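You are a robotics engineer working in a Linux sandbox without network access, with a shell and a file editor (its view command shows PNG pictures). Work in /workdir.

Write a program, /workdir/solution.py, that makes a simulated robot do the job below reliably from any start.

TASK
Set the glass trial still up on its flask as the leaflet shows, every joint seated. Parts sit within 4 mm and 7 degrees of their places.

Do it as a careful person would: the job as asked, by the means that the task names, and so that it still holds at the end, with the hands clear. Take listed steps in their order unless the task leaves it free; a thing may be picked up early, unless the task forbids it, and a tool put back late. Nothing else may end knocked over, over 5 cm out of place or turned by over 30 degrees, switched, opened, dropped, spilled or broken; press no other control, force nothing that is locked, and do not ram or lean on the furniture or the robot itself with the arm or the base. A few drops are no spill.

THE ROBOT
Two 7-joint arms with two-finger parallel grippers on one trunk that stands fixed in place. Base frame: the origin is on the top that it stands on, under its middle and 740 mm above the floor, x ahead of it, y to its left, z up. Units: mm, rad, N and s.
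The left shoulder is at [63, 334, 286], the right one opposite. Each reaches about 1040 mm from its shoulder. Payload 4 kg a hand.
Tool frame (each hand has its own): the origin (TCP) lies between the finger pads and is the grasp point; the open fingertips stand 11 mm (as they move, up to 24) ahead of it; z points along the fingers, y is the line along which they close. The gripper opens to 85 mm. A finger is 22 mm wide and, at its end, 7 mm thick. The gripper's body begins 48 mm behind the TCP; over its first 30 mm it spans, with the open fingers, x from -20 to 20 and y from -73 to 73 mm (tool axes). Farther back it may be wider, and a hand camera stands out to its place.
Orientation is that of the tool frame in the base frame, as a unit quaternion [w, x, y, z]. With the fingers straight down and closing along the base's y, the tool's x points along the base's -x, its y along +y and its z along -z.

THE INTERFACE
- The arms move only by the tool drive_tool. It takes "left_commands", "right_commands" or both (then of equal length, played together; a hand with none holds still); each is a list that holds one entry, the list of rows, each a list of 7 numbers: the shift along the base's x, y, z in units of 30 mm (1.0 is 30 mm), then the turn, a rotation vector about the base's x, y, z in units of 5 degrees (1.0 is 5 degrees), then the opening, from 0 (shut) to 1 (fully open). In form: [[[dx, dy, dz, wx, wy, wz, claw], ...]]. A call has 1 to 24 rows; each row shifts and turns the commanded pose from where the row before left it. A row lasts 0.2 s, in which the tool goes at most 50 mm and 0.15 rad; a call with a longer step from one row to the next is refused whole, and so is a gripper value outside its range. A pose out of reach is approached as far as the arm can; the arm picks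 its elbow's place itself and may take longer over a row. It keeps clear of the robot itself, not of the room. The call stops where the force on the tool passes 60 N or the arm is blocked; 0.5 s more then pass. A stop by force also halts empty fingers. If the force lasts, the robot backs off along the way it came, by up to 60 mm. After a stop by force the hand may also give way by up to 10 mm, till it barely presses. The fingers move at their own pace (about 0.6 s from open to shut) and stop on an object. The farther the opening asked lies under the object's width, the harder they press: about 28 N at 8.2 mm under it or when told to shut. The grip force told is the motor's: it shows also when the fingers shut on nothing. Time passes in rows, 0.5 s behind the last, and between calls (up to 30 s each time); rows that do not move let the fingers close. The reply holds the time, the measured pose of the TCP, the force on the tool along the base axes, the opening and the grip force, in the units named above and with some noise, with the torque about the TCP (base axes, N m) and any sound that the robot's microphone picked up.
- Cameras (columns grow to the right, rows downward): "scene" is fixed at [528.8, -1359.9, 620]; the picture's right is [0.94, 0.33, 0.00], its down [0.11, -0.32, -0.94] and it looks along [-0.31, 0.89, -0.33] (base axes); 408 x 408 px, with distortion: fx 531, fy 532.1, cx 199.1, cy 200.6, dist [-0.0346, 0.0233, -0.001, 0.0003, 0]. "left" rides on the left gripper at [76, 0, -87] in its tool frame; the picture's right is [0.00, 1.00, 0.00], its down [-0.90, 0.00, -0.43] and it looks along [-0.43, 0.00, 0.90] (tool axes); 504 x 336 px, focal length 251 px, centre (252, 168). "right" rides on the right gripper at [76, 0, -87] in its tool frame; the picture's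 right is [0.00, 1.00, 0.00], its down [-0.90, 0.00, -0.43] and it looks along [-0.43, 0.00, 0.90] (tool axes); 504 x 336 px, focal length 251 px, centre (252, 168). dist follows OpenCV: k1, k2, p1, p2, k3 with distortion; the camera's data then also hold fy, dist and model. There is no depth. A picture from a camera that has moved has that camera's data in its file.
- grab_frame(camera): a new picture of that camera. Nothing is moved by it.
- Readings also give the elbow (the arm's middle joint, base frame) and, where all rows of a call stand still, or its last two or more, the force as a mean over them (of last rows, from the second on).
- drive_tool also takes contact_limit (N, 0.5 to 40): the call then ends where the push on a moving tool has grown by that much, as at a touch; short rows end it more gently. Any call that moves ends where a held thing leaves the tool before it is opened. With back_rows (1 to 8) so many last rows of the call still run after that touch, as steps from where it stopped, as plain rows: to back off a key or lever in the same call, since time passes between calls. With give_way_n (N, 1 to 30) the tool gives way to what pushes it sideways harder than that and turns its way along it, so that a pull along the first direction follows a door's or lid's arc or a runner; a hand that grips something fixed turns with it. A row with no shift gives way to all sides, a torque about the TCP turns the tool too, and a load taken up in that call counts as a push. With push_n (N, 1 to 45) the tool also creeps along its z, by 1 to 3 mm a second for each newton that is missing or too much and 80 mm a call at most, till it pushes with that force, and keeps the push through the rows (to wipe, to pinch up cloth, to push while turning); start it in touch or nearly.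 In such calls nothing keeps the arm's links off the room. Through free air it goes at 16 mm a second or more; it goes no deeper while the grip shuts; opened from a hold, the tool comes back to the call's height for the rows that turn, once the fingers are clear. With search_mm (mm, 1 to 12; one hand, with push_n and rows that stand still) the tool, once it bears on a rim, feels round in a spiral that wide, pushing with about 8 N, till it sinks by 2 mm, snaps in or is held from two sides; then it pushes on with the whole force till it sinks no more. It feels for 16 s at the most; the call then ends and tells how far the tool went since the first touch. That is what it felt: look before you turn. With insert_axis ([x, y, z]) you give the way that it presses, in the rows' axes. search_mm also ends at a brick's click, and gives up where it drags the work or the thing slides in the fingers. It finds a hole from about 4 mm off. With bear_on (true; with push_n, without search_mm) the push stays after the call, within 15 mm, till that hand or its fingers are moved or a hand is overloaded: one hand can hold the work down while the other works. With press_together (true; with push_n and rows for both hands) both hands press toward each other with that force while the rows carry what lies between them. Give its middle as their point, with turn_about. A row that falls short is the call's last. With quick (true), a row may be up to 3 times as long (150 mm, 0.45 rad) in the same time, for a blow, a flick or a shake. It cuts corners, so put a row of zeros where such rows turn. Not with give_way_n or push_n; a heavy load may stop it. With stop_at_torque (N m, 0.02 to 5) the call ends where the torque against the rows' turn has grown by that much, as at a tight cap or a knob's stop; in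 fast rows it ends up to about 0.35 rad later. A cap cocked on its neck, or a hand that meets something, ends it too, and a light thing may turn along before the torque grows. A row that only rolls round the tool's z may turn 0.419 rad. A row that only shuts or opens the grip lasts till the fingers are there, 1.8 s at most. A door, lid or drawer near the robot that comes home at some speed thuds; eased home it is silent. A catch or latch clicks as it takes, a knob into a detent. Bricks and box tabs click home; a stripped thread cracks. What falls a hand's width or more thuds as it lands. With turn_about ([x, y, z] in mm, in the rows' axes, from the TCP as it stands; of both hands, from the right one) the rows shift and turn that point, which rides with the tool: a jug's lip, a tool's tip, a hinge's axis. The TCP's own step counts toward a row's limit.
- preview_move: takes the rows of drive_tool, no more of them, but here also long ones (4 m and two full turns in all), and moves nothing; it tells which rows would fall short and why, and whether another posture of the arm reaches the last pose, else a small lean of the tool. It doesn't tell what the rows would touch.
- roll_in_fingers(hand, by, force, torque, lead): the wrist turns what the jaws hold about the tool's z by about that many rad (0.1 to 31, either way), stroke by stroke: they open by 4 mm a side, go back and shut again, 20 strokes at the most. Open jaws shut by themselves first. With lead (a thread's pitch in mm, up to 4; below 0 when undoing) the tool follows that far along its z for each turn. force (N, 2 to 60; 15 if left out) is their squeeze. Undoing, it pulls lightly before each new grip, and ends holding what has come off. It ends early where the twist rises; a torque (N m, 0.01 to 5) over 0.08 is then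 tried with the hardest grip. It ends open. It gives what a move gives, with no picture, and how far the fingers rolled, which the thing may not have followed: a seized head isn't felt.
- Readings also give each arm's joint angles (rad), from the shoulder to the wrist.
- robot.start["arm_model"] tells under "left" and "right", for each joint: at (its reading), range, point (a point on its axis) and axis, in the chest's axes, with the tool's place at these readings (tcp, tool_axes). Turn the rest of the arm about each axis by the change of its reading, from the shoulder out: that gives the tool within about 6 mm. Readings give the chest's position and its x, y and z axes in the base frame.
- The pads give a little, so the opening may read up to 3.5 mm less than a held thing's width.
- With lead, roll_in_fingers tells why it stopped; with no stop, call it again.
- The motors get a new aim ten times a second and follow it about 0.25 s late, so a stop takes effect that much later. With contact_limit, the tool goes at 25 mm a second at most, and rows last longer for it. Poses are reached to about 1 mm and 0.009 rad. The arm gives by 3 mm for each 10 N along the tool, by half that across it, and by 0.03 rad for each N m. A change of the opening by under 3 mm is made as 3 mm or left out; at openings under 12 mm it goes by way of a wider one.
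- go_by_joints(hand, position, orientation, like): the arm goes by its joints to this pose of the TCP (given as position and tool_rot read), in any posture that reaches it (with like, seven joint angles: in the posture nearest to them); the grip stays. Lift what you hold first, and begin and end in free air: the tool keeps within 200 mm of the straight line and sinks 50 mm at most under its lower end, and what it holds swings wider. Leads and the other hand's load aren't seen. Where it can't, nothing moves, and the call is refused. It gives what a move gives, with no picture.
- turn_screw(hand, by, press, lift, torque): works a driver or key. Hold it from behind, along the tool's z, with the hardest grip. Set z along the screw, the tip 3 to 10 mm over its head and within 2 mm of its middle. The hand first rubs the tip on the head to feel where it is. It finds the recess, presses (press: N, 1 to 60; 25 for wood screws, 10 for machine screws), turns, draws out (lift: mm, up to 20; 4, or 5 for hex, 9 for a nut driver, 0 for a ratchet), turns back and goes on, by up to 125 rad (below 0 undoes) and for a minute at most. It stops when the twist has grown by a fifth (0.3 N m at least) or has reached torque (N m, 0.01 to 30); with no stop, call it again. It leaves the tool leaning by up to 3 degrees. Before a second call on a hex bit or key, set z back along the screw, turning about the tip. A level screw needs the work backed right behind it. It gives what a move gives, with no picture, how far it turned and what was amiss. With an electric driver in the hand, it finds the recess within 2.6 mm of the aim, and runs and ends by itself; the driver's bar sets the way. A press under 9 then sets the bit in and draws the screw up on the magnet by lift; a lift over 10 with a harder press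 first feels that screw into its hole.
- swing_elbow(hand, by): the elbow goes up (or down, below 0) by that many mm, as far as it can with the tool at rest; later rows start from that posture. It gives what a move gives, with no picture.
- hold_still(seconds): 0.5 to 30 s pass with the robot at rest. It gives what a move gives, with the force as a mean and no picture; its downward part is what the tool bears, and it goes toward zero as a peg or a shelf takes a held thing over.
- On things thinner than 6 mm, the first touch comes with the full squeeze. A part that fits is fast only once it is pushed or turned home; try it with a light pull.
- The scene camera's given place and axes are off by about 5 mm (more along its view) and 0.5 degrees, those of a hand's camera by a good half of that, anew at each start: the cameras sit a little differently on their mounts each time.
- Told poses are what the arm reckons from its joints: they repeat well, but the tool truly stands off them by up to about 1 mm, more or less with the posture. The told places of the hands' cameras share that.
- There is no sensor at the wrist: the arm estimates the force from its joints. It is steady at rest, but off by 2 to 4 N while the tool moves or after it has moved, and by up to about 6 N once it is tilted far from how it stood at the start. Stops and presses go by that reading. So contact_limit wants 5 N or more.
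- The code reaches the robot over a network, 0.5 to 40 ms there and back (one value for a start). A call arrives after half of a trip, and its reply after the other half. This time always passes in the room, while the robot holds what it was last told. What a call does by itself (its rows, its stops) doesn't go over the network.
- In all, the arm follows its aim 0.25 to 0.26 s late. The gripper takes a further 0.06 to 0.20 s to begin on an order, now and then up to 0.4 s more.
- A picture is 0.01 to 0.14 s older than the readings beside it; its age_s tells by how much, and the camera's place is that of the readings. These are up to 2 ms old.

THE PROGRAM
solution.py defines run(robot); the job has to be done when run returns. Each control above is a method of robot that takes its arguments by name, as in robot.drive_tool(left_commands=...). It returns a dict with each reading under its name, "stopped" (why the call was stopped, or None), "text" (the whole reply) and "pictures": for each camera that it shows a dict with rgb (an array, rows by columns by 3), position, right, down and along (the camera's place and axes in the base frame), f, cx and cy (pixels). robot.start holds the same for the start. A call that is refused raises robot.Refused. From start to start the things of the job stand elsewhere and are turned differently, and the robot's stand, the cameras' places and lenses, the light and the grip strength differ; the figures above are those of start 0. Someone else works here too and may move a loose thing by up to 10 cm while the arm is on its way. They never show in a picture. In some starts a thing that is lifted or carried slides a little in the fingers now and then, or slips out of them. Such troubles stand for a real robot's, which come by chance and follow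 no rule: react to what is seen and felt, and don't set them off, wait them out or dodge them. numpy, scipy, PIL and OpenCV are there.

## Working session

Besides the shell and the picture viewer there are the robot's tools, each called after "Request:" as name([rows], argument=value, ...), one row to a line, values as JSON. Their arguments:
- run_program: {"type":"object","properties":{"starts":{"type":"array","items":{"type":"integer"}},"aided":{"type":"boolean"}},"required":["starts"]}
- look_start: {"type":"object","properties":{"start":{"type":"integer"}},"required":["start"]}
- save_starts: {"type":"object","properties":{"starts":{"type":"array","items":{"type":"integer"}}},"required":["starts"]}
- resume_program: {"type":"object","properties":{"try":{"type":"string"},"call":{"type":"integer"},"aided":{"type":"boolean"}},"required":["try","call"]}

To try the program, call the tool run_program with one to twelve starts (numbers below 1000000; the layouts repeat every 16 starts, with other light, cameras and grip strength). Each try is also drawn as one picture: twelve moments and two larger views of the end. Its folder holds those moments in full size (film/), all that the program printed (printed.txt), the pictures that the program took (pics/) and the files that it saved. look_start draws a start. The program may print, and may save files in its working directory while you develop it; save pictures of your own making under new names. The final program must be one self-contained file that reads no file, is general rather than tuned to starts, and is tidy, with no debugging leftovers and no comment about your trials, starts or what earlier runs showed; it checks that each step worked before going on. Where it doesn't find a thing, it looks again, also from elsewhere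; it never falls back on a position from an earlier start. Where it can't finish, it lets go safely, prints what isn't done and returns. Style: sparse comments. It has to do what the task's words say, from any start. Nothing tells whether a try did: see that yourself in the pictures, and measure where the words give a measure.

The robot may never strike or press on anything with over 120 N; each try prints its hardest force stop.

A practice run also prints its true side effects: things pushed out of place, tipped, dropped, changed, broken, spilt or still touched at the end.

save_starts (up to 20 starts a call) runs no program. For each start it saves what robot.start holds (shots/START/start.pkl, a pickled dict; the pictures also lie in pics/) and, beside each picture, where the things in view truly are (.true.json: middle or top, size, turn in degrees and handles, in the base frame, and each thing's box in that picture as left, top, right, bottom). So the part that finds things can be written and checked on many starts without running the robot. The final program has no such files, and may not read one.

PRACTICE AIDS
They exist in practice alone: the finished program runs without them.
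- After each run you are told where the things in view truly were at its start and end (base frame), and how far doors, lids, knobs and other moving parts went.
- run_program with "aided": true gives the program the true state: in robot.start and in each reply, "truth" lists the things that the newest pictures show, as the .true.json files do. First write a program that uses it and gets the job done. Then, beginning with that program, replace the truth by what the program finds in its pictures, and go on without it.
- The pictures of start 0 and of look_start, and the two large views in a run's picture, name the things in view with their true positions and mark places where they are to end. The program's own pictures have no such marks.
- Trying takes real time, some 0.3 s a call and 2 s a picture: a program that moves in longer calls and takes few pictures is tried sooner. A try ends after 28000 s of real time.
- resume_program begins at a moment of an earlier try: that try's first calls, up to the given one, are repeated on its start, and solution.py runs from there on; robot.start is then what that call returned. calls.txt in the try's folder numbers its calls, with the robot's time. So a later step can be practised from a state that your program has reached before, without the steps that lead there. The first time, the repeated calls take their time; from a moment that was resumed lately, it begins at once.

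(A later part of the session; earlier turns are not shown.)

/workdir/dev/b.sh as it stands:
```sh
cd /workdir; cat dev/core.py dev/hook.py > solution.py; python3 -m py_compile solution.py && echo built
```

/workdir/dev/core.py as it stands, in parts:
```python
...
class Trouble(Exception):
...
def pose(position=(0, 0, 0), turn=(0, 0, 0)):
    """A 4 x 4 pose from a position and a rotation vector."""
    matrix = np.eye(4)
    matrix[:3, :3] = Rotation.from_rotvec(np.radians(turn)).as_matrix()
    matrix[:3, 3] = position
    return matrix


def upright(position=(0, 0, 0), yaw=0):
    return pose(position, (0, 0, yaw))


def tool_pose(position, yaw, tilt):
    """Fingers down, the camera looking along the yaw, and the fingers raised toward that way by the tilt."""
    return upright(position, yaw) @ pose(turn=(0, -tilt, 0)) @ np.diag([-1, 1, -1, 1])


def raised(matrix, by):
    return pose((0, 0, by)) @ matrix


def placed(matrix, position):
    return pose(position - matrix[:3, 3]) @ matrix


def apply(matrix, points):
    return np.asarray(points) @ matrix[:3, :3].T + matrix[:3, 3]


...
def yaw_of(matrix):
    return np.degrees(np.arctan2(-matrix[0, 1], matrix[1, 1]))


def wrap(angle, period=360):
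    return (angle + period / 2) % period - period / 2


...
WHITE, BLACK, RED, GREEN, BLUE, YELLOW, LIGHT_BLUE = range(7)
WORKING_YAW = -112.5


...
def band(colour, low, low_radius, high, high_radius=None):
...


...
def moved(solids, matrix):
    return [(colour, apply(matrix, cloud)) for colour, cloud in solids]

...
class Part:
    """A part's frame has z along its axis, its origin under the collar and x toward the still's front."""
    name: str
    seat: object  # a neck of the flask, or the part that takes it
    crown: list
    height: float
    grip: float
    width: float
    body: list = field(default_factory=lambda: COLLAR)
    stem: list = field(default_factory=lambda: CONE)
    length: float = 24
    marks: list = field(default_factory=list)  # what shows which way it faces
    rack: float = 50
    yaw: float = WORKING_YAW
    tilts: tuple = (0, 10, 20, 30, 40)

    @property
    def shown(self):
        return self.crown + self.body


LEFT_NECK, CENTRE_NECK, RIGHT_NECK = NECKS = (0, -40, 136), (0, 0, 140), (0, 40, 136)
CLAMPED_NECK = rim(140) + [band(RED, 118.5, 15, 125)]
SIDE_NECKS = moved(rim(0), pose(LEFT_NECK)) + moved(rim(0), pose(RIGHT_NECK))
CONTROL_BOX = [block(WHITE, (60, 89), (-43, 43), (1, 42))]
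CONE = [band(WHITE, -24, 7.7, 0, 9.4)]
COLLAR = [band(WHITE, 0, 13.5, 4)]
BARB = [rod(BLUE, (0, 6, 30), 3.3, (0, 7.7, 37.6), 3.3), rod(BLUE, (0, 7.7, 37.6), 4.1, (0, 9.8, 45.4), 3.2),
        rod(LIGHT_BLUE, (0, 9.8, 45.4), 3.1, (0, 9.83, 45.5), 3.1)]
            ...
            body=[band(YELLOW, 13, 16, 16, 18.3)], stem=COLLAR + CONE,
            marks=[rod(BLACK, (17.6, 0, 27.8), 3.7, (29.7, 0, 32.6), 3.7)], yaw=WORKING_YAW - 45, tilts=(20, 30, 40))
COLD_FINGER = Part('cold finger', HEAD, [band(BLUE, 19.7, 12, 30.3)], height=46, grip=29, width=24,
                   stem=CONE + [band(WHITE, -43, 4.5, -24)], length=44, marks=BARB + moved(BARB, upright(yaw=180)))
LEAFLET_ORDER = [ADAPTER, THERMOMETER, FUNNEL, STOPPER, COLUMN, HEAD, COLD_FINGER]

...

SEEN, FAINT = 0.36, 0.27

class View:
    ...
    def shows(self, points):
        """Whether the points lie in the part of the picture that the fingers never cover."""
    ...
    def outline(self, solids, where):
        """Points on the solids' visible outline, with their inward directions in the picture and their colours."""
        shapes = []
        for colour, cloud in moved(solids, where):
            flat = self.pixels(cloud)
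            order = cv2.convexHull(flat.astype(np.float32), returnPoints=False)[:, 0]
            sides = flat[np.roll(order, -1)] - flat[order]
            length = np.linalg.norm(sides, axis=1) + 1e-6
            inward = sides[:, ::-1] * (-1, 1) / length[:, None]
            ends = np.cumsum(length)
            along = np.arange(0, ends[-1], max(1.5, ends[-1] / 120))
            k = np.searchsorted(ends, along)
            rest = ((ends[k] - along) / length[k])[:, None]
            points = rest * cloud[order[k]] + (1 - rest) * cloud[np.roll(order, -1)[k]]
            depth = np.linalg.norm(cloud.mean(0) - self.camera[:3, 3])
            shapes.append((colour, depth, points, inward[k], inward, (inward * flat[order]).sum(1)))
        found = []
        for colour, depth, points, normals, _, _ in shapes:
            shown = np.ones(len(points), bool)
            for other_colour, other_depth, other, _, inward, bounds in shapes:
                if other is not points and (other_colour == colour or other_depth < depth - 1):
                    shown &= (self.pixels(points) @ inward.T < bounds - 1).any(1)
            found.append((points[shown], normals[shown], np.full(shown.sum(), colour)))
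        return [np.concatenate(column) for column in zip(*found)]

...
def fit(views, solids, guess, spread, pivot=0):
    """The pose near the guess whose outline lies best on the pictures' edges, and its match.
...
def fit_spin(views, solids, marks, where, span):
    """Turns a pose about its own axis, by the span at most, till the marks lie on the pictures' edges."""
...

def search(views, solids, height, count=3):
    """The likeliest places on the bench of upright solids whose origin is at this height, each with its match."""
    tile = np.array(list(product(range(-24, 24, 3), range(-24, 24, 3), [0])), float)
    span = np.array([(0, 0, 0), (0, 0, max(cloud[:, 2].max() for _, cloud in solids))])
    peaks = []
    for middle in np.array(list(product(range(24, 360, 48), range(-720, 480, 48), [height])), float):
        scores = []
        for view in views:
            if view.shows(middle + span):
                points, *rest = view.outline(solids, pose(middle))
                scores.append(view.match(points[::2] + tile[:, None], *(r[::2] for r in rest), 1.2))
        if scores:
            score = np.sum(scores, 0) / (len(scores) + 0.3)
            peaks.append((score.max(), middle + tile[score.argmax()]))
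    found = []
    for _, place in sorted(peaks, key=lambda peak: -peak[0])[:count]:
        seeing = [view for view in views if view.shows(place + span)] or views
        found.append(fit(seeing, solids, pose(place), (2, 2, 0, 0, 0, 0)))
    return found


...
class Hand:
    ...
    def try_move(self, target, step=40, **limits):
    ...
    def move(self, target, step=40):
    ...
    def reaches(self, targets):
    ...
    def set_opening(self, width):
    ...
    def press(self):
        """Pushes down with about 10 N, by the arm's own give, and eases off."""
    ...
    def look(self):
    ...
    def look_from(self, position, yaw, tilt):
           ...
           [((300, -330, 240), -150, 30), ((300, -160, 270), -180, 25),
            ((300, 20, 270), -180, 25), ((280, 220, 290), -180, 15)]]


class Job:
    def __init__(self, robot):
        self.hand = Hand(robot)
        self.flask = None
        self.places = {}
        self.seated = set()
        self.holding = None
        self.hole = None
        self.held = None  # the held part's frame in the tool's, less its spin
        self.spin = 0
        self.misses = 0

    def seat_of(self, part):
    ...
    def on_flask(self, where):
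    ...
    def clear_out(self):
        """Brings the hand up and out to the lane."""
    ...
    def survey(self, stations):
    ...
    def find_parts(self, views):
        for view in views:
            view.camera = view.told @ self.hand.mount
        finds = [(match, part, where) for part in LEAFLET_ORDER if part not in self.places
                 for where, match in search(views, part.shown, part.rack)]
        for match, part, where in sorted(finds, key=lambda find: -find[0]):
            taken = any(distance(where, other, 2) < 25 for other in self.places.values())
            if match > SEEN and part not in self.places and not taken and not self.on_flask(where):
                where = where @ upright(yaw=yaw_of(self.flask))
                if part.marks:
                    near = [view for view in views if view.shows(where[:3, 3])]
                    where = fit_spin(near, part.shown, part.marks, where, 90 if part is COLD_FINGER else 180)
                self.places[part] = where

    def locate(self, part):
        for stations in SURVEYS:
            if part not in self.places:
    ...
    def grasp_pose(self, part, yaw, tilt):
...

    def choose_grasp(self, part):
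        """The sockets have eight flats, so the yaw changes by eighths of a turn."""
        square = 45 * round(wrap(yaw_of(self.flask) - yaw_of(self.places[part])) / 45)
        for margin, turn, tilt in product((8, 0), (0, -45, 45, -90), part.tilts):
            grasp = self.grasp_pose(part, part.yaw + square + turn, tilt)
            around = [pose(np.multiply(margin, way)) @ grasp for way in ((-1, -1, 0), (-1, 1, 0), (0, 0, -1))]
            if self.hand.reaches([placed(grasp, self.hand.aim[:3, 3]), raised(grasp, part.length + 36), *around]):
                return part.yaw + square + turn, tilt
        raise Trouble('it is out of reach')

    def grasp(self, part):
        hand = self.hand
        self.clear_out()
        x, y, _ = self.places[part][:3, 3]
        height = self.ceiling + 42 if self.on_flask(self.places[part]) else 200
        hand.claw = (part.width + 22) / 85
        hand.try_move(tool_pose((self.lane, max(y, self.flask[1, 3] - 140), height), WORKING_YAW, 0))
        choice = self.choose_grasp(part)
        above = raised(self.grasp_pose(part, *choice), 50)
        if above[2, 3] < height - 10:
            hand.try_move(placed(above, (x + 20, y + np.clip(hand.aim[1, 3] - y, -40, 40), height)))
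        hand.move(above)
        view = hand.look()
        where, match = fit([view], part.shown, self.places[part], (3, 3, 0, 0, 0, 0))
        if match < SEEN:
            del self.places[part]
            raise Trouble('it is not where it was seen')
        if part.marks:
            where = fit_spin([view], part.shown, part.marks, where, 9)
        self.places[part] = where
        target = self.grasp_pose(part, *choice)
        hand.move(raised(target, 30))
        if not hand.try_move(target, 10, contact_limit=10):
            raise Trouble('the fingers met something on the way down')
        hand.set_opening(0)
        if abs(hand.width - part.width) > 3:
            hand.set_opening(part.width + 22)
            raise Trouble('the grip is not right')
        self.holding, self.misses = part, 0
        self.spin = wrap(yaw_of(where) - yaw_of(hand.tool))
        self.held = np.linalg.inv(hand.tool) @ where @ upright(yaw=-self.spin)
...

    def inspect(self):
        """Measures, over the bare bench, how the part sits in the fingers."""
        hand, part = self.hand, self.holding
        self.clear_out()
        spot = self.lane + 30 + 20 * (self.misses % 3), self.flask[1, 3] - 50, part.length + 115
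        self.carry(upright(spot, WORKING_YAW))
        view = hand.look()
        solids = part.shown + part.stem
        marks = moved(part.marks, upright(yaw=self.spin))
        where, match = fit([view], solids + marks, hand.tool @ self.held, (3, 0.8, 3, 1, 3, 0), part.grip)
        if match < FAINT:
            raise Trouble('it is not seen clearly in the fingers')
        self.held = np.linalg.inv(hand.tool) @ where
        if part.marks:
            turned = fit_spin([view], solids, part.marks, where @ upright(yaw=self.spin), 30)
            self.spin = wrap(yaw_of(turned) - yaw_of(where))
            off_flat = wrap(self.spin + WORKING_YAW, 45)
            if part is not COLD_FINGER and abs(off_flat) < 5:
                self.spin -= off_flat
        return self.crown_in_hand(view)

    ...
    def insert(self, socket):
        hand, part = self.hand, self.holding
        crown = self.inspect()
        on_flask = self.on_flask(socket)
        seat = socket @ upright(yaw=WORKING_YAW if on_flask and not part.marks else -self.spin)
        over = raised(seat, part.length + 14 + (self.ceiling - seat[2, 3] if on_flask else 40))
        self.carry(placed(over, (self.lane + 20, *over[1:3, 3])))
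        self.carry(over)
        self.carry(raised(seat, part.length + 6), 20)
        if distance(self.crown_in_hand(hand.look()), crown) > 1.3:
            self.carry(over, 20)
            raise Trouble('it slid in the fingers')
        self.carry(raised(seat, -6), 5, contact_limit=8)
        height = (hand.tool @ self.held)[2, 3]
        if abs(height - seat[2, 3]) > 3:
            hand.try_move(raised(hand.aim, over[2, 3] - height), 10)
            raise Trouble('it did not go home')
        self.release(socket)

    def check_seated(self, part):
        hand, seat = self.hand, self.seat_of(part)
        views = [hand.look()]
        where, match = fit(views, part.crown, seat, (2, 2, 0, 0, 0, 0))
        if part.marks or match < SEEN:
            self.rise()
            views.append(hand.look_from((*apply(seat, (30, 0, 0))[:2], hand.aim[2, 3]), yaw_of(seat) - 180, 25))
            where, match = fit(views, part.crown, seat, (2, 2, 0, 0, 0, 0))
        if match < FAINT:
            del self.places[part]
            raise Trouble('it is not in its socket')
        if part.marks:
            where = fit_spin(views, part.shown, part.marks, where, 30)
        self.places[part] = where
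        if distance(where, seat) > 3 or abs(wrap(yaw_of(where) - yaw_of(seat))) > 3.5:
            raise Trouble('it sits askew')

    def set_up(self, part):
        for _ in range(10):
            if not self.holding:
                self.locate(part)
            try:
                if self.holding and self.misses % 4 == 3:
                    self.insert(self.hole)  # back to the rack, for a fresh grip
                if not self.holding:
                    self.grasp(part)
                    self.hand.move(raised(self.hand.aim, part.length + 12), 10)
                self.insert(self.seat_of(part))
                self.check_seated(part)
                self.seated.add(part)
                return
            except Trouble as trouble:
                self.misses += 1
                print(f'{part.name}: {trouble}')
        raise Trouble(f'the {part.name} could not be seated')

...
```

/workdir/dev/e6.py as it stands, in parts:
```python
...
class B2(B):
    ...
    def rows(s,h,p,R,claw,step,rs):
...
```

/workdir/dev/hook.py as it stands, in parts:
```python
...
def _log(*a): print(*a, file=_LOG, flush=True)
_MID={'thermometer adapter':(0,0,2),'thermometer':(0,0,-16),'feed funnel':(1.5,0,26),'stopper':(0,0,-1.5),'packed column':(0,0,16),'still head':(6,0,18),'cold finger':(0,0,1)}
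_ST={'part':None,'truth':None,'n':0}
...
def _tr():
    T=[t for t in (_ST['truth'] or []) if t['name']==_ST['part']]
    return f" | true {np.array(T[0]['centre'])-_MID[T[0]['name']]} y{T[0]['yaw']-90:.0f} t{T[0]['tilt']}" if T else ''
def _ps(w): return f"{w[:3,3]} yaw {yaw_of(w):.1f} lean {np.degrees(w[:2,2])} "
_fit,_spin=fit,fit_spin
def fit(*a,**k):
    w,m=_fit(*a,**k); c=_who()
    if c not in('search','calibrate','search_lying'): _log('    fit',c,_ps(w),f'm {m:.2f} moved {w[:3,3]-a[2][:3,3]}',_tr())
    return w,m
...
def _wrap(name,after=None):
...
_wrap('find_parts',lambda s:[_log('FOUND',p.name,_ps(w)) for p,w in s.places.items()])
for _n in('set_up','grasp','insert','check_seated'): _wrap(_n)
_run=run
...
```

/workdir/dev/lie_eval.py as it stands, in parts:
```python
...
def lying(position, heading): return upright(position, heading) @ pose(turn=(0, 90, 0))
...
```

```bash
cd /workdir && python3 - <<'EOF'
import glob,json,numpy as np,collections,re
C=collections.defaultdict(collections.Counter)
for f in sorted(glob.glob('runs/01[6-9]*/log.txt')+glob.glob('runs/02[01]*/log.txt')):
    part=None; fy=None
    for l in open(f):
        if l.startswith('====='): part=l[6:].strip()
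        m=re.search(r'spin inspect (\S+) from (\S+)',l)
        if m:
            spin=float(m.group(1))+112.5
            C[part][int(round((-spin+180)%360-180)/5)*5]+=1
for p,c in C.items(): print(p,sorted(c.items()))
EOF
grep -h "truly\|FOUND" runs/021_start6*/log.txt | head -14
```

```text
feed funnel [(-110, 56)]
still head [(-155, 38)]
cold finger [(-120, 2), (-115, 5), (-110, 33)]
FOUND thermometer adapter [165.5  70.1  50. ] yaw -0.3 lean [0. 0.] 
FOUND thermometer [ 164.9 -501.3   97. ] yaw -0.3 lean [0. 0.] 
FOUND still head [ 165.7 -371.    50. ] yaw -0.2 lean [0. 0.] 
FOUND cold finger [165.   4.  50.] yaw -2.7 lean [0. 0.] 
FOUND stopper [ 165.2 -305.5   50. ] yaw -0.3 lean [0. 0.] 
FOUND packed column [167.5 135.2  50. ] yaw -0.3 lean [0. 0.] 
FOUND feed funnel [ 165.4 -436.1   50. ] yaw -4.3 lean [0. 0.] 
FOUND thermometer adapter [163.1  71.   50. ] yaw 0.0 lean [0. 0.] 
FOUND thermometer [ 163.3 -503.3   97. ] yaw 0.0 lean [0. 0.] 
FOUND still head [ 164.7 -371.1   50. ] yaw -0.1 lean [0. 0.] 
FOUND packed column [164.5 136.5  50. ] yaw 0.0 lean [0. 0.] 
FOUND stopper [ 163.5 -305.6   50. ] yaw 0.0 lean [0. 0.] 
FOUND cold finger [162.7   4.6  50. ] yaw 0.9 lean [0. 0.] 
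FOUND feed funnel [ 164.6 -437.1   50. ] yaw -0.5 lean [0. 0.] 
```

```bash
cd /workdir && python3 - <<'EOF'
s=open('dev/core.py').read()
def rep(a,b,n=1):
    global s
    assert s.count(a)==n,(s.count(a),a)
    s=s.replace(a,b)

rep('''def raised(matrix, by):''','''def lying(heading):
    """Tips a part over, so that its top end points along the heading."""
    return upright(yaw=heading) @ pose(turn=(0, 90, 0))


def raised(matrix, by):''')
rep('''def wrap(angle, period=360):''','''def heading_of(matrix):
    return np.degrees(np.arctan2(matrix[1, 2], matrix[0, 2]))


def wrap(angle, period=360):''')
rep('''WORKING_YAW = -112.5
''','''WORKING_YAW, MIDDLE_YAW = -112.5, -157.5
''')
rep('''    marks: list = field(default_factory=list)  # what shows which way it faces
''','''    marks: list = field(default_factory=list)  # what shows which way it faces
    period: float = 360
''')
rep('''        return self.crown + self.body

''','''        return self.crown + self.body

    @property
    def profile(self):
        socket = [band(WHITE, self.height - 23, 10.3, self.height, 12.3)]
        return (socket if self.crown[0][0] == WHITE else self.crown) + self.body + self.stem

''')
rep('''yaw=WORKING_YAW - 45, tilts=(20, 30, 40))''','''yaw=MIDDLE_YAW, tilts=(20, 30, 40))''')
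rep('''                   stem=CONE + [band(WHITE, -43, 4.5, -24)], length=44, marks=BARB + moved(BARB, upright(yaw=180)))''',
'''                   stem=CONE + [band(WHITE, -43, 4.5, -24)], length=44,
                   marks=BARB + moved(BARB, upright(yaw=180)), period=180)''')
rep('''SEEN, FAINT = 0.36, 0.27''','''CLEAR, SEEN, FAINT = 0.45, 0.36, 0.27''')
rep('''def search(views, solids, height, count=3):
    """The likeliest places on the bench of upright solids whose origin is at this height, each with its match."""''',
'''def showing(views, points):
    return [view for view in views if view.shows(points)] or views


def search(views, solids, height, count=3, from_x=0):
    """The likeliest places on the bench of solids whose origin is at this height, each with its match."""''')
rep('''product(range(24, 360, 48), range(-720, 480, 48), [height])''','''product(np.arange(from_x + 24, 380, 48), range(-720, 480, 48), [height])''')
rep('''    found = []
    for _, place in sorted(peaks, key=lambda peak: -peak[0])[:count]:
        seeing = [view for view in views if view.shows(place + span)] or views
        found.append(fit(seeing, solids, pose(place), (2, 2, 0, 0, 0, 0)))
    return found
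''','''    places = [place for _, place in sorted(peaks, key=lambda peak: -peak[0])[:count]]
    return [fit(showing(views, place + span), solids, pose(place), (2, 2, 0, 0, 0, 0)) for place in places]


def fit_lying(views, part, guess):
    return fit(showing(views, guess[:3, 3]), part.profile, guess, (2, 4, 4, 5, 5, 0), (part.height - part.length) / 2)


def search_lying(views, part, from_x):
    finds = [(where @ tipped, match) for tipped in map(lying, range(0, 360, 10))
             for where, match in search(views, moved(part.profile, tipped), part.width / 2 + 3, 1, from_x)]
    return [fit_lying(views, part, where) for where, _ in sorted(finds, key=lambda find: -find[1])[:3]]
''')
rep('''            ((300, 20, 270), -180, 25), ((280, 220, 290), -180, 15)]]
''','''            ((300, 20, 270), -180, 25), ((280, 220, 290), -180, 15)]]
BENCH_SURVEY = [((300, -250, 290), -180, -5), ((300, -450, 270), -135, 0),
                ((300, -50, 290), -180, -5), ((300, 150, 290), -180, -5)]
''')
rep('''        self.hole = None
''','''        self.holes = {}
''')
rep('''                where = where @ upright(yaw=yaw_of(self.flask))
                if part.marks:
                    near = [view for view in views if view.shows(where[:3, 3])]
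                    where = fit_spin(near, part.shown, part.marks, where, 90 if part is COLD_FINGER else 180)
                self.places[part] = where

    def locate(self, part):
''','''                self.note_standing(part, where, views)

    def note_standing(self, part, where, views):
        where = where @ upright(yaw=yaw_of(self.flask))
        if part.marks:
            where = fit_spin(showing(views, where[:3, 3]), part.shown, part.marks, where, part.period / 2)
        self.places[part] = where

    def find_fallen(self, part):
        """Looks for the part, standing or lying, on the bare bench in front of the racks."""
        self.clear_out()
        views, from_x = self.survey(BENCH_SURVEY), self.lane - 50
        finds = search(views, part.shown, part.length, 3, from_x) + search_lying(views, part, from_x)
        where, match = max(finds, key=lambda find: find[1])
        if match > CLEAR and where[2, 2] > 0.9:
            self.note_standing(part, where, views)
        elif match > CLEAR:
            self.places[part] = where

    def locate(self, part):
        if part in self.holes and part not in self.places:
            self.find_fallen(part)
''')
a=s.index('    def choose_grasp'); b=s.index('    def inspect')
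s=s[:a]+'''    def choose_grasp(self, part):
        """The sockets have eight flats, so the yaw changes by eighths of a turn."""
        to_go = 45 * round(wrap(yaw_of(self.flask) - yaw_of(self.places[part]), part.period) / 45)
        yaw = np.clip(part.yaw - to_go, MIDDLE_YAW - 45, MIDDLE_YAW + 45)
        yaw += 45 * round((yaw_of(self.flask) - yaw_of(self.places[part])) / 45)
        for margin, turn, tilt in product((8, 0), (0, -45, 45, -90), part.tilts):
            grasp = self.grasp_pose(part, yaw + turn, tilt)
            around = [pose(np.multiply(margin, way)) @ grasp for way in ((-1, -1, 0), (-1, 1, 0), (0, 0, -1))]
            if self.hand.reaches([placed(grasp, self.hand.aim[:3, 3]), raised(grasp, part.length + 36), *around]):
                return yaw + turn, tilt
        raise Trouble('it is out of reach')

    def confirm(self, part, where, match):
        if match < SEEN:
            del self.places[part]
            raise Trouble('it is not where it was seen')
        self.places[part] = where

    def clasp(self, part, target):
        """Comes down on the part and shuts the fingers on it."""
        hand = self.hand
        if not hand.try_move(target, 10, contact_limit=10):
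            raise Trouble('the fingers met something on the way down')
        hand.set_opening(0)
        width = hand.width
        if abs(width - part.width) > 3:
            hand.set_opening(part.width + 22)
            if width < 2:
                del self.places[part]
            raise Trouble('the grip is not right')
        where = self.places.pop(part)
        self.holding, self.misses = part, 0
        self.holes.setdefault(part, where)
        self.spin = -yaw_of(np.linalg.inv(where) @ hand.tool)
        self.held = np.linalg.inv(hand.tool) @ where @ upright(yaw=-self.spin)
        self.held[1, 3] = 0

    def grasp(self, part):
        hand = self.hand
        self.clear_out()
        x, y, _ = self.places[part][:3, 3]
        height = self.ceiling + 42 if self.on_flask(self.places[part]) else 200
        hand.claw = (part.width + 22) / 85
        hand.try_move(tool_pose((self.lane, max(y, self.flask[1, 3] - 140), height), WORKING_YAW, 0))
        choice = self.choose_grasp(part)
        above = raised(self.grasp_pose(part, *choice), 50)
        if above[2, 3] < height - 10:
            hand.try_move(placed(above, (x + 20, y + np.clip(hand.aim[1, 3] - y, -40, 40), height)))
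        hand.move(above)
        view = hand.look()
        self.confirm(part, *fit([view], part.shown, self.places[part], (3, 3, 0, 0, 0, 0)))
        if part.marks:
            self.places[part] = fit_spin([view], part.shown, part.marks, self.places[part], 9)
        target = self.grasp_pose(part, *choice)
        hand.move(raised(target, 30))
        self.clasp(part, target)

    def look_down(self, part):
        self.clear_out()
        self.hand.claw = (part.width + 22) / 85
        x, y, _ = self.places[part][:3, 3]
        view = self.hand.look_from((max(x - 20, self.lane), y, 190), -180, 0)
        self.confirm(part, *fit_lying([view], part, self.places[part]))
        return view

    def clasp_lying(self, part, yaw, tilt, height):
        grasp = tool_pose(apply(self.places[part], (0, 0, part.grip)), yaw, tilt) @ pose((0, 0, -8))
        self.hand.move(placed(grasp, (*grasp[:2, 3], 140)))
        self.clasp(part, placed(grasp, (*grasp[:2, 3], height)))

    def pick_up(self, part):
        """Lays a fallen part lengthwise where there is room, and there takes it from its top end as if it stood."""
        hand = self.hand
        spot = self.lane + 50, self.flask[1, 3] + 220
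        self.look_down(part)
        heading = heading_of(self.places[part])
        yaw = wrap(heading, 180) - 180
        self.clasp_lying(part, yaw, 0, 26)
        hand.move(raised(hand.aim, 164), 20)
        hand.move(tool_pose((*spot, 190), -180, 0))
        hand.move(tool_pose((*spot, 60), -90 + wrap(yaw - heading + 90) - 90 if False else (-90 if abs(wrap(yaw - heading)) < 90 else -270), 0))
        hand.try_move(raised(hand.aim, -33), 10, contact_limit=8)
        self.open_up(hand.tool @ self.held @ upright(yaw=self.spin))
        view = self.look_down(part)
        if abs(heading_of(self.places[part]) + 90) > 25:
            raise Trouble('it rolled away')
        if part.marks:
            self.places[part] = fit_spin([view], part.profile, part.marks, self.places[part], part.period / 2)
        self.clasp_lying(part, heading_of(self.places[part]), -58, 24)

    def open_up(self, place):
        part = self.holding
        self.hand.set_opening(part.width + 10)
        self.holding, self.misses = None, 0
        self.places[part] = place
        self.hand.try_move(raised(self.hand.aim, 45), 15)

    def release(self, socket):
        self.hand.press()
        self.open_up(socket)

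    def carry(self, target, step=40, **limits):
        """Moves the held part's frame to the target."""
        hand, part = self.hand, self.holding
        hand.try_move(target @ np.linalg.inv(self.held), step, **limits)
        if hand.width < part.width - 3.5:
            self.holding, self.misses = None, 0
            if self.on_flask(hand.tool):
                self.places[part] = self.seat_of(part)  # the first place to look
            raise Trouble('it slipped out of the fingers')

'''+s[b:]
s=s.replace("-90 + wrap(yaw - heading + 90) - 90 if False else (-90 if abs(wrap(yaw - heading)) < 90 else -270)","-90 if abs(wrap(yaw - heading)) < 90 else -270")
rep('''        where, match = fit([view], solids + marks, hand.tool @ self.held, (3, 0.8, 3, 1, 3, 0), part.grip)
        if match < FAINT:
            raise Trouble('it is not seen clearly in the fingers')
''','''        for spread, least in ((3, 0.8, 3, 1, 3, 0), FAINT), ((9, 0.8, 9, 2, 12, 0), SEEN):
            where, match = fit([view], solids + marks, hand.tool @ self.held, spread, part.grip)
            if match > least:
                break
        else:
            raise Trouble('it is not seen clearly in the fingers')
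''')
rep('''        seat = socket @ upright(yaw=WORKING_YAW if on_flask and not part.marks else -self.spin)
''','''        yaw = MIDDLE_YAW + np.clip(wrap(-self.spin - MIDDLE_YAW, part.period), -58, 58)
        seat = socket @ upright(yaw=WORKING_YAW if on_flask and not part.marks else yaw)
''')
rep('''            raise Trouble('it did not go home')
        self.release(socket)
''','''            raise Trouble('it did not go home')
        self.release(seat @ upright(yaw=self.spin) if part.marks else socket)
''')
rep('''        where, match = fit(views, part.crown, seat, (2, 2, 0, 0, 0, 0))
        if part.marks or''','''        where, match = fit(views, part.crown, self.places[part], (2, 2, 0, 0, 0, 0))
        if part.marks or''')
rep('''            where, match = fit(views, part.crown, seat, (2, 2, 0, 0, 0, 0))
''','''            where, match = fit(views, part.crown, self.places[part], (2, 2, 0, 0, 0, 0))
''')
rep('''abs(wrap(yaw_of(where) - yaw_of(seat))) > 3.5''','''abs(wrap(yaw_of(where) - yaw_of(seat), part.period)) > 3.5''')
rep('''        for _ in range(10):
            if not self.holding:
                self.locate(part)
            try:
                if self.holding and self.misses % 4 == 3:
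                    self.insert(self.hole)  # back to the rack, for a fresh grip
                if not self.holding:
                    self.grasp(part)
''','''        for _ in range(14):
            if not self.holding and self.misses > 3:
                break
            if not self.holding:
                self.locate(part)
            try:
                if self.holding and self.misses % 4 == 3:
                    self.insert(self.holes[part])  # back to the rack, for a fresh grip
                if not self.holding:
                    take = self.grasp if self.places[part][2, 2] > 0.9 else self.pick_up
                    take(part)
''')
rep('''                self.insert(self.hole)
''','''                self.insert(self.holes[self.holding])
''')
open('dev/core.py','w').write(s)
EOF
python3 -m py_compile dev/core.py && wc -l dev/core.py; sed -n 1,60p dev/sum.py
```

```text
823 dev/core.py
import sys,glob,re
for f in sorted(glob.glob(f'/workdir/runs/{sys.argv[1]}_start*/log.txt'),key=lambda f:int(re.findall(r'start(\d+)',f)[0])):
    part=''; o=[]
    for l in open(f):
        if l.startswith('====='): part=l[6:].strip()[-8:]
        if l.startswith('!!') or 'REFUSED' in l or 'heard' in l or ('stopped' in l and not re.search(r'insert|pick|grasp',l)): o.append(part+': '+l.strip()[:150])
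        m=re.search(r'fit inspect.*moved \[(.*?)\]',l)
        if m and sum(float(x)**2 for x in m[1].split())>2.8**2: o.append(part+' JUMP '+m[1])
    print(f.split('/')[-2],*o,sep='\n    ')
```

```bash
cd /workdir && python3 - <<'EOF'
s=open('dev/core.py').read()
def rep(a,b,n=1):
    global s
    assert s.count(a)==n,(s.count(a),a)
    s=s.replace(a,b)
rep('''        to_go = 45 * round(wrap(yaw_of(self.flask) - yaw_of(self.places[part]), part.period) / 45)
        yaw = np.clip(part.yaw - to_go, MIDDLE_YAW - 45, MIDDLE_YAW + 45)
        yaw += 45 * round((yaw_of(self.flask) - yaw_of(self.places[part])) / 45)
''','''        to_go = 45 * round((yaw_of(self.flask) - yaw_of(self.places[part])) / 45)
        yaw = to_go + np.clip(part.yaw - wrap(to_go, part.period), MIDDLE_YAW - 45, MIDDLE_YAW + 45)
''')
a=s.index("        hand.move(raised(hand.aim, 164), 20)"); b=s.index("        self.open_up(hand.tool @ self.held")
s=s[:a]+'''        laid = tool_pose((*spot, 27), -90 if abs(wrap(yaw - heading)) < 90 else -270, 0)
        for target in raised(hand.aim, 164), tool_pose((*spot, 190), -180, 0), raised(laid, 35):
            hand.try_move(target)
        hand.try_move(laid, 10, contact_limit=8)
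'''+s[b:]
open('dev/core.py','w').write(s)
h=open('dev/hook.py').read()
h=h.replace("for _n in('set_up','grasp','insert','check_seated'): _wrap(_n)","for _n in('set_up','grasp','insert','check_seated','pick_up'): _wrap(_n)\n_wrap('find_fallen',lambda s:[_log('FALLEN',p.name,_ps(w),_tr()) for p,w in s.places.items() if p.name==_ST['part']])")
h=h.replace("if c not in('search','calibrate','search_lying')","if c not in('search','calibrate')")
h=h.replace('''def _ps(w): return f"{w[:3,3]} yaw {yaw_of(w):.1f} lean {np.degrees(w[:2,2])} "''','''def _ps(w): return f"{w[:3,3]} yaw {yaw_of(w):.1f} lean {np.degrees(w[:2,2])} " if w[2,2]>.7 else f"{w[:3,3]} mid {apply(w,(0,0,_MID.get(_ST['part'],(0,0,0))[2]))} heading {heading_of(w):.0f} t{np.degrees(np.arccos(w[2,2])):.0f} spin {np.degrees(np.arctan2(w[2,1],-w[2,0])):.0f} "''')
h=h.replace('''return f" | true {np.array(T[0]['centre'])-_MID[T[0]['name']]} y''','''return f" | true {np.array(T[0]['centre'])-np.array(_MID[T[0]['name']])*(T[0]['tilt']<45)} y''')
open('dev/hook.py','w').write(h)
EOF
cat > dev/e15.py <<'EOF'

_J={}
_init=Job.__init__
def _i(s,r):
    _init(s,r); _J['job']=s; p=r.start['left_position']; _J['g']=np.random.default_rng(int(abs(p[0]*10+p[1]*1000+p[2]*7))); _J['done']=set(); _J['plan']={}
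Job.__init__=_i
_drive=Hand.drive
def _d(s,rows,**lim):
    job,g=_J['job'],_J['g']; part=job.holding
    if part and part not in _J['done'] and not lim and len(rows)>1 and rows[0][6]==0:
        if part not in _J['plan']: _J['plan'][part]=g.uniform(0,DROP_PATH) if g.random()<DROP_P and (not DROP_ONLY or part.name in DROP_ONLY) else 1e9
        p=s.aim[:3,3].copy()
        for k,r in enumerate(rows):
            p+=np.array(r[:3])*30
            if p[0]>DROP_X:
                _J['plan'][part]-=np.linalg.norm(r[:3])*30
                if _J['plan'][part]<0:
                    _J['done'].add(part); _drive(s,rows[:k+1])
                    _drive(s,[[0,0,0,0,0,0,(part.width+12)/85]]); _drive(s,[[0]*7])
                    s.reply['stopped']='injected drop'; _log('!! DROP',part.name,p); print('DROP',part.name,np.round(p)); return
    _drive(s,rows,**lim)
Hand.drive=_d
DROP_PATH,DROP_P,DROP_X,DROP_ONLY=170,1,236,()
EOF
cat dev/core.py dev/hook.py dev/e15.py > solution.py; python3 -m py_compile solution.py && echo ok
```

```text
ok
```

Request:
run_program(starts=[0,1,2,3], aided=true)

```text
start 0: the program ran to its end; ended at 179 s after 103 calls; force stops 0; side effects: none; picture: runs/031_start0/film.png
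truly, at the start (base frame, mm): packed column middle [165.0, 137.0, 66.0], turned 90.0 degrees; still head middle [171.0, -371.0, 68.0], turned 90.0 degrees; cold finger middle [165.0, 5.0, 51.0], turned 90.0 degrees; thermometer adapter middle [165.0, 71.0, 52.0], turned 90.0 degrees; thermometer middle [165.0, -502.0, 81.0], turned 90.0 degrees; feed funnel middle [166.0, -437.0, 76.0], turned 90.0 degrees; stopper middle [165.0, -305.0, 49.0], turned 90.0 degrees
truly, at the end (base frame, mm): packed column middle [165.0, 137.0, 66.0], turned 90.0 degrees; still head middle [171.0, -371.0, 68.0], turned 90.0 degrees; cold finger middle [165.0, 5.0, 51.0], turned 90.0 degrees; thermometer adapter middle [115.0, -190.0, 138.0], turned 90.0 degrees; thermometer middle [224.0, -332.0, 6.0], turned 23.0 degrees; feed funnel middle [166.0, -437.0, 76.0], turned 90.0 degrees; stopper middle [165.0, -305.0, 49.0], turned 90.0 degrees; trial still leaflet middle [-173.0, -340.0, 133.0], turned 87.0 degrees
DROP thermometer adapter [239.  21. 190.]
thermometer adapter: it slipped out of the fingers
DROP thermometer [ 244. -411.  246.]
thermometer: it slipped out of the fingers
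thermometer: the fingers met something on the way down
thermometer: the fingers met something on the way down
thermometer: the fingers met something on the way down
Stopped: the thermometer could not be seated
Not done: thermometer, feed funnel, stopper, packed column, still head, cold finger

start 1: the program ran to its end; ended at 707 s after 493 calls; force stops 0; side effects: none; picture: runs/031_start1/film.png
truly, at the start (base frame, mm): packed column middle [165.0, 137.0, 66.0], turned 90.0 degrees; still head middle [171.0, -371.0, 68.0], turned 90.0 degrees; cold finger middle [165.0, 5.0, 51.0], turned 90.0 degrees; thermometer adapter middle [165.0, 71.0, 52.0], turned 90.0 degrees; thermometer middle [165.0, -502.0, 81.0], turned 90.0 degrees; feed funnel middle [166.0, -437.0, 76.0], turned 90.0 degrees; stopper middle [165.0, -305.0, 49.0], turned 90.0 degrees
truly, at the end (base frame, mm): packed column middle [115.0, -150.0, 156.0], turned 90.0 degrees; still head middle [121.0, -151.0, 214.0], turned 90.0 degrees; cold finger middle [115.0, -150.0, 257.0], turned 91.0 degrees; thermometer adapter middle [114.0, -190.0, 138.0], turned -45.0 degrees; thermometer middle [114.0, -190.0, 148.0], turned -133.0 degrees; feed funnel middle [117.0, -110.0, 162.0], turned 91.0 degrees; stopper middle [116.0, -110.0, 211.0], turned 89.0 degrees; trial still leaflet middle [-160.0, -483.0, 133.0], turned 97.0 degrees
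DROP thermometer adapter [ 260. -127.  179.]
thermometer adapter: it slipped out of the fingers
DROP thermometer [ 249. -375.  247.]
thermometer: it slipped out of the fingers
thermometer: it is turned by -16 degrees
thermometer: it is turned by 37 degrees
thermometer: it is turned by -8 degrees
thermometer: it is turned by 4 degrees
thermometer: it is turned by 11 degrees
DROP feed funnel [ 265. -234.  208.]
feed funnel: it slipped out of the fingers
DROP stopper [ 268. -176.  201.]
stopper: it slipped out of the fingers
stopper: it is turned by -13 degrees
DROP packed column [240.  87. 190.]
packed column: it slipped out of the fingers
DROP still head [ 267. -215.  200.]
still head: it slipped out of the fingers
DROP cold finger [ 255. -123.  193.]
cold finger: it slipped out of the fingers
Not done: thermometer

start 2: the program ran to its end; ended at 153 s after 101 calls; force stops 0; side effects: none; picture: runs/031_start2/film.png
truly, at the start (base frame, mm): packed column middle [165.0, 137.0, 66.0], turned 90.0 degrees; still head middle [171.0, -371.0, 68.0], turned 90.0 degrees; cold finger middle [165.0, 5.0, 51.0], turned 90.0 degrees; thermometer adapter middle [165.0, 71.0, 52.0], turned 90.0 degrees; feed funnel middle [166.0, -437.0, 76.0], turned 90.0 degrees; stopper middle [165.0, -305.0, 49.0], turned 90.0 degrees
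truly, at the end (base frame, mm): packed column middle [165.0, 137.0, 66.0], turned 90.0 degrees; still head middle [171.0, -371.0, 68.0], turned 90.0 degrees; cold finger middle [165.0, 5.0, 51.0], turned 90.0 degrees; thermometer adapter middle [115.0, -190.0, 138.0], turned 90.0 degrees; thermometer middle [203.0, -342.0, 46.0], turned 98.0 degrees; feed funnel middle [166.0, -437.0, 76.0], turned 90.0 degrees; stopper middle [165.0, -305.0, 49.0], turned 90.0 degrees; trial still leaflet middle [-162.0, -324.0, 133.0], turned 86.0 degrees
DROP thermometer adapter [246. -16. 187.]
thermometer adapter: it slipped out of the fingers
DROP thermometer [ 254. -339.  247.]
thermometer: it slipped out of the fingers
Stopped: the thermometer was not found
Not done: thermometer, feed funnel, stopper, packed column, still head, cold finger

start 3: the program ran to its end; ended at 209 s after 111 calls; force stops 0; side effects: none; picture: runs/031_start3/film.png
truly, at the start (base frame, mm): packed column middle [165.0, 137.0, 66.0], turned 90.0 degrees; still head middle [171.0, -371.0, 68.0], turned 90.0 degrees; cold finger middle [165.0, 5.0, 51.0], turned 90.0 degrees; thermometer adapter middle [165.0, 71.0, 52.0], turned 90.0 degrees; thermometer middle [165.0, -502.0, 81.0], turned 90.0 degrees; feed funnel middle [166.0, -437.0, 76.0], turned 90.0 degrees; stopper middle [165.0, -305.0, 49.0], turned 90.0 degrees
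truly, at the end (base frame, mm): packed column middle [165.0, 137.0, 66.0], turned 90.0 degrees; still head middle [171.0, -371.0, 68.0], turned 90.0 degrees; cold finger middle [165.0, 5.0, 51.0], turned 90.0 degrees; thermometer adapter middle [115.0, -191.0, 138.0], turned 0.0 degrees; thermometer middle [240.0, -225.0, 6.0], turned 22.0 degrees; feed funnel middle [166.0, -437.0, 76.0], turned 90.0 degrees; stopper middle [165.0, -305.0, 49.0], turned 90.0 degrees; trial still leaflet middle [-149.0, -338.0, 133.0], turned 102.0 degrees
DROP thermometer adapter [240.  19. 190.]
thermometer adapter: it slipped out of the fingers
DROP thermometer [ 258. -303.  248.]
thermometer: it slipped out of the fingers
thermometer: the fingers met something on the way down
thermometer: the fingers met something on the way down
thermometer: the fingers met something on the way down
Stopped: the thermometer could not be seated
Not done: thermometer, feed funnel, stopper, packed column, still head, cold finger
```

```bash
cd /workdir; awk '/===== thermometer$/{p=1} p' runs/031_start3/log.txt | awk '/DROP/{q=1} q' | grep -v "fit search_lying" | cut -c1-230 | head -50
```

```text
!! DROP thermometer [ 257.9 -303.5  247.9]
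!! TROUBLE insert it slipped out of the fingers
  #87 150s survey [300.6, -249.0, 290.7] F[1.4, -0.9, -0.1] w84.8
  #88 PIC survey
  #89 152s survey [300.3, -299.3, 284.5] F[-0.1, -1.1, 1.0] w84.8
  #90 PIC survey
  #91 155s survey [300.1, -49.3, 290.2] F[0.0, -2.5, 0.0] w84.8
  #92 PIC survey
  #93 156s survey [299.2, 150.3, 290.2] F[0.6, -1.3, 0.5] w84.8
  #94 PIC survey
    fit fit_lying [ 236.4 -207.8    6.7] mid [ 239.4 -223.5    6.1] heading 101 t88 spin -0  m 0.64 moved [-0.3  0.4  0.7]  | true [ 240. -225.    6.] y-68 t88
    fit fit_lying [ 234.  -196.6    6.6] mid [ 230.8 -181.     6.7] heading -78 t91 spin 0  m 0.50 moved [-0.1  0.1  0.6]  | true [ 240. -225.    6.] y-68 t88
    fit fit_lying [ 213.7 -121.1    5.5] mid [ 218.  -136.5    5.5] heading 106 t90 spin 0  m 0.26 moved [ 2.7  1.3 -0.5]  | true [ 240. -225.    6.] y-68 t88
FALLEN thermometer [ 236.4 -207.8    6.7] mid [ 239.4 -223.5    6.1] heading 101 t88 spin -0   | true [ 240. -225.    6.] y-68 t88
  #95 174s look_down [240.2, -207.9, 191.0] F[0.4, -1.5, -0.9] w28.4
  #96 PIC look_down
    fit fit_lying [ 236.3 -208.5    6.8] mid [ 239.5 -224.1    6.6] heading 102 t89 spin -0  m 0.73 moved [-0.1 -0.6  0.1]  | true [ 240. -225.    6.] y-68 t88
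  #97 178s clasp_lying [228.8, -172.8, 140.0] F[0.3, -1.8, 1.5] w28.4
  #98 182s clasp [229.2, -173.1, 59.9] F[0.7, 0.0, 2.9] w28.4 stopped in row 10 (left hand): the force on the tool changed by as much as was asked; the commanded pose now l
!! TROUBLE pick_up the fingers met something on the way down
  #99 184s clear_out [229.0, -172.8, 190.7] F[0.2, -1.4, -1.1] w28.4
  #100 185s clear_out [238.7, -150.5, 190.0] F[0.3, -3.0, 0.3] w28.4
  #101 187s look_down [238.9, -209.0, 189.8] F[-0.1, 1.6, 0.7] w28.4
  #102 PIC look_down
    fit fit_lying [ 236.6 -208.6    7.1] mid [ 239.8 -224.3    6.9] heading 102 t90 spin -0  m 0.73 moved [ 0.4 -0.1  0.3]  | true [ 240. -225.    6.] y-68 t88
  #103 190s clasp_lying [229.6, -173.4, 140.6] F[1.9, -2.3, 1.5] w28.4
  #104 194s clasp [229.7, -173.2, 60.0] F[0.2, -0.9, 3.2] w28.4 stopped in row 10 (left hand): the force on the tool changed by as much as was asked; the commanded pose now l
!! TROUBLE pick_up the fingers met something on the way down
  #105 196s clear_out [229.5, -173.3, 189.8] F[-0.1, -1.3, -0.4] w28.4
  #106 199s look_down [239.2, -208.8, 190.3] F[1.4, -0.5, 1.3] w28.4
  #107 PIC look_down
    fit fit_lying [ 236.6 -208.6    7.2] mid [ 239.8 -224.2    7.1] heading 101 t89 spin -0  m 0.73 moved [0.  0.1 0.2]  | true [ 240. -225.    6.] y-68 t88
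  #108 202s clasp_lying [229.5, -173.6, 139.6] F[1.6, -3.2, -0.1] w28.4
  #109 206s clasp [229.5, -173.5, 60.1] F[1.3, -1.8, 1.5] w28.4 stopped in row 10 (left hand): the force on the tool changed by as much as was asked; the commanded pose now l
!! TROUBLE pick_up the fingers met something on the way down
!! TROUBLE set_up the thermometer could not be seated
  #110 208s clear_out [229.2, -173.2, 190.7] F[2.6, -1.1, 0.0] w28.4
  #111 209s clear_out [239.3, -150.1, 190.2] F[0.3, -3.1, -0.6] w28.4
```

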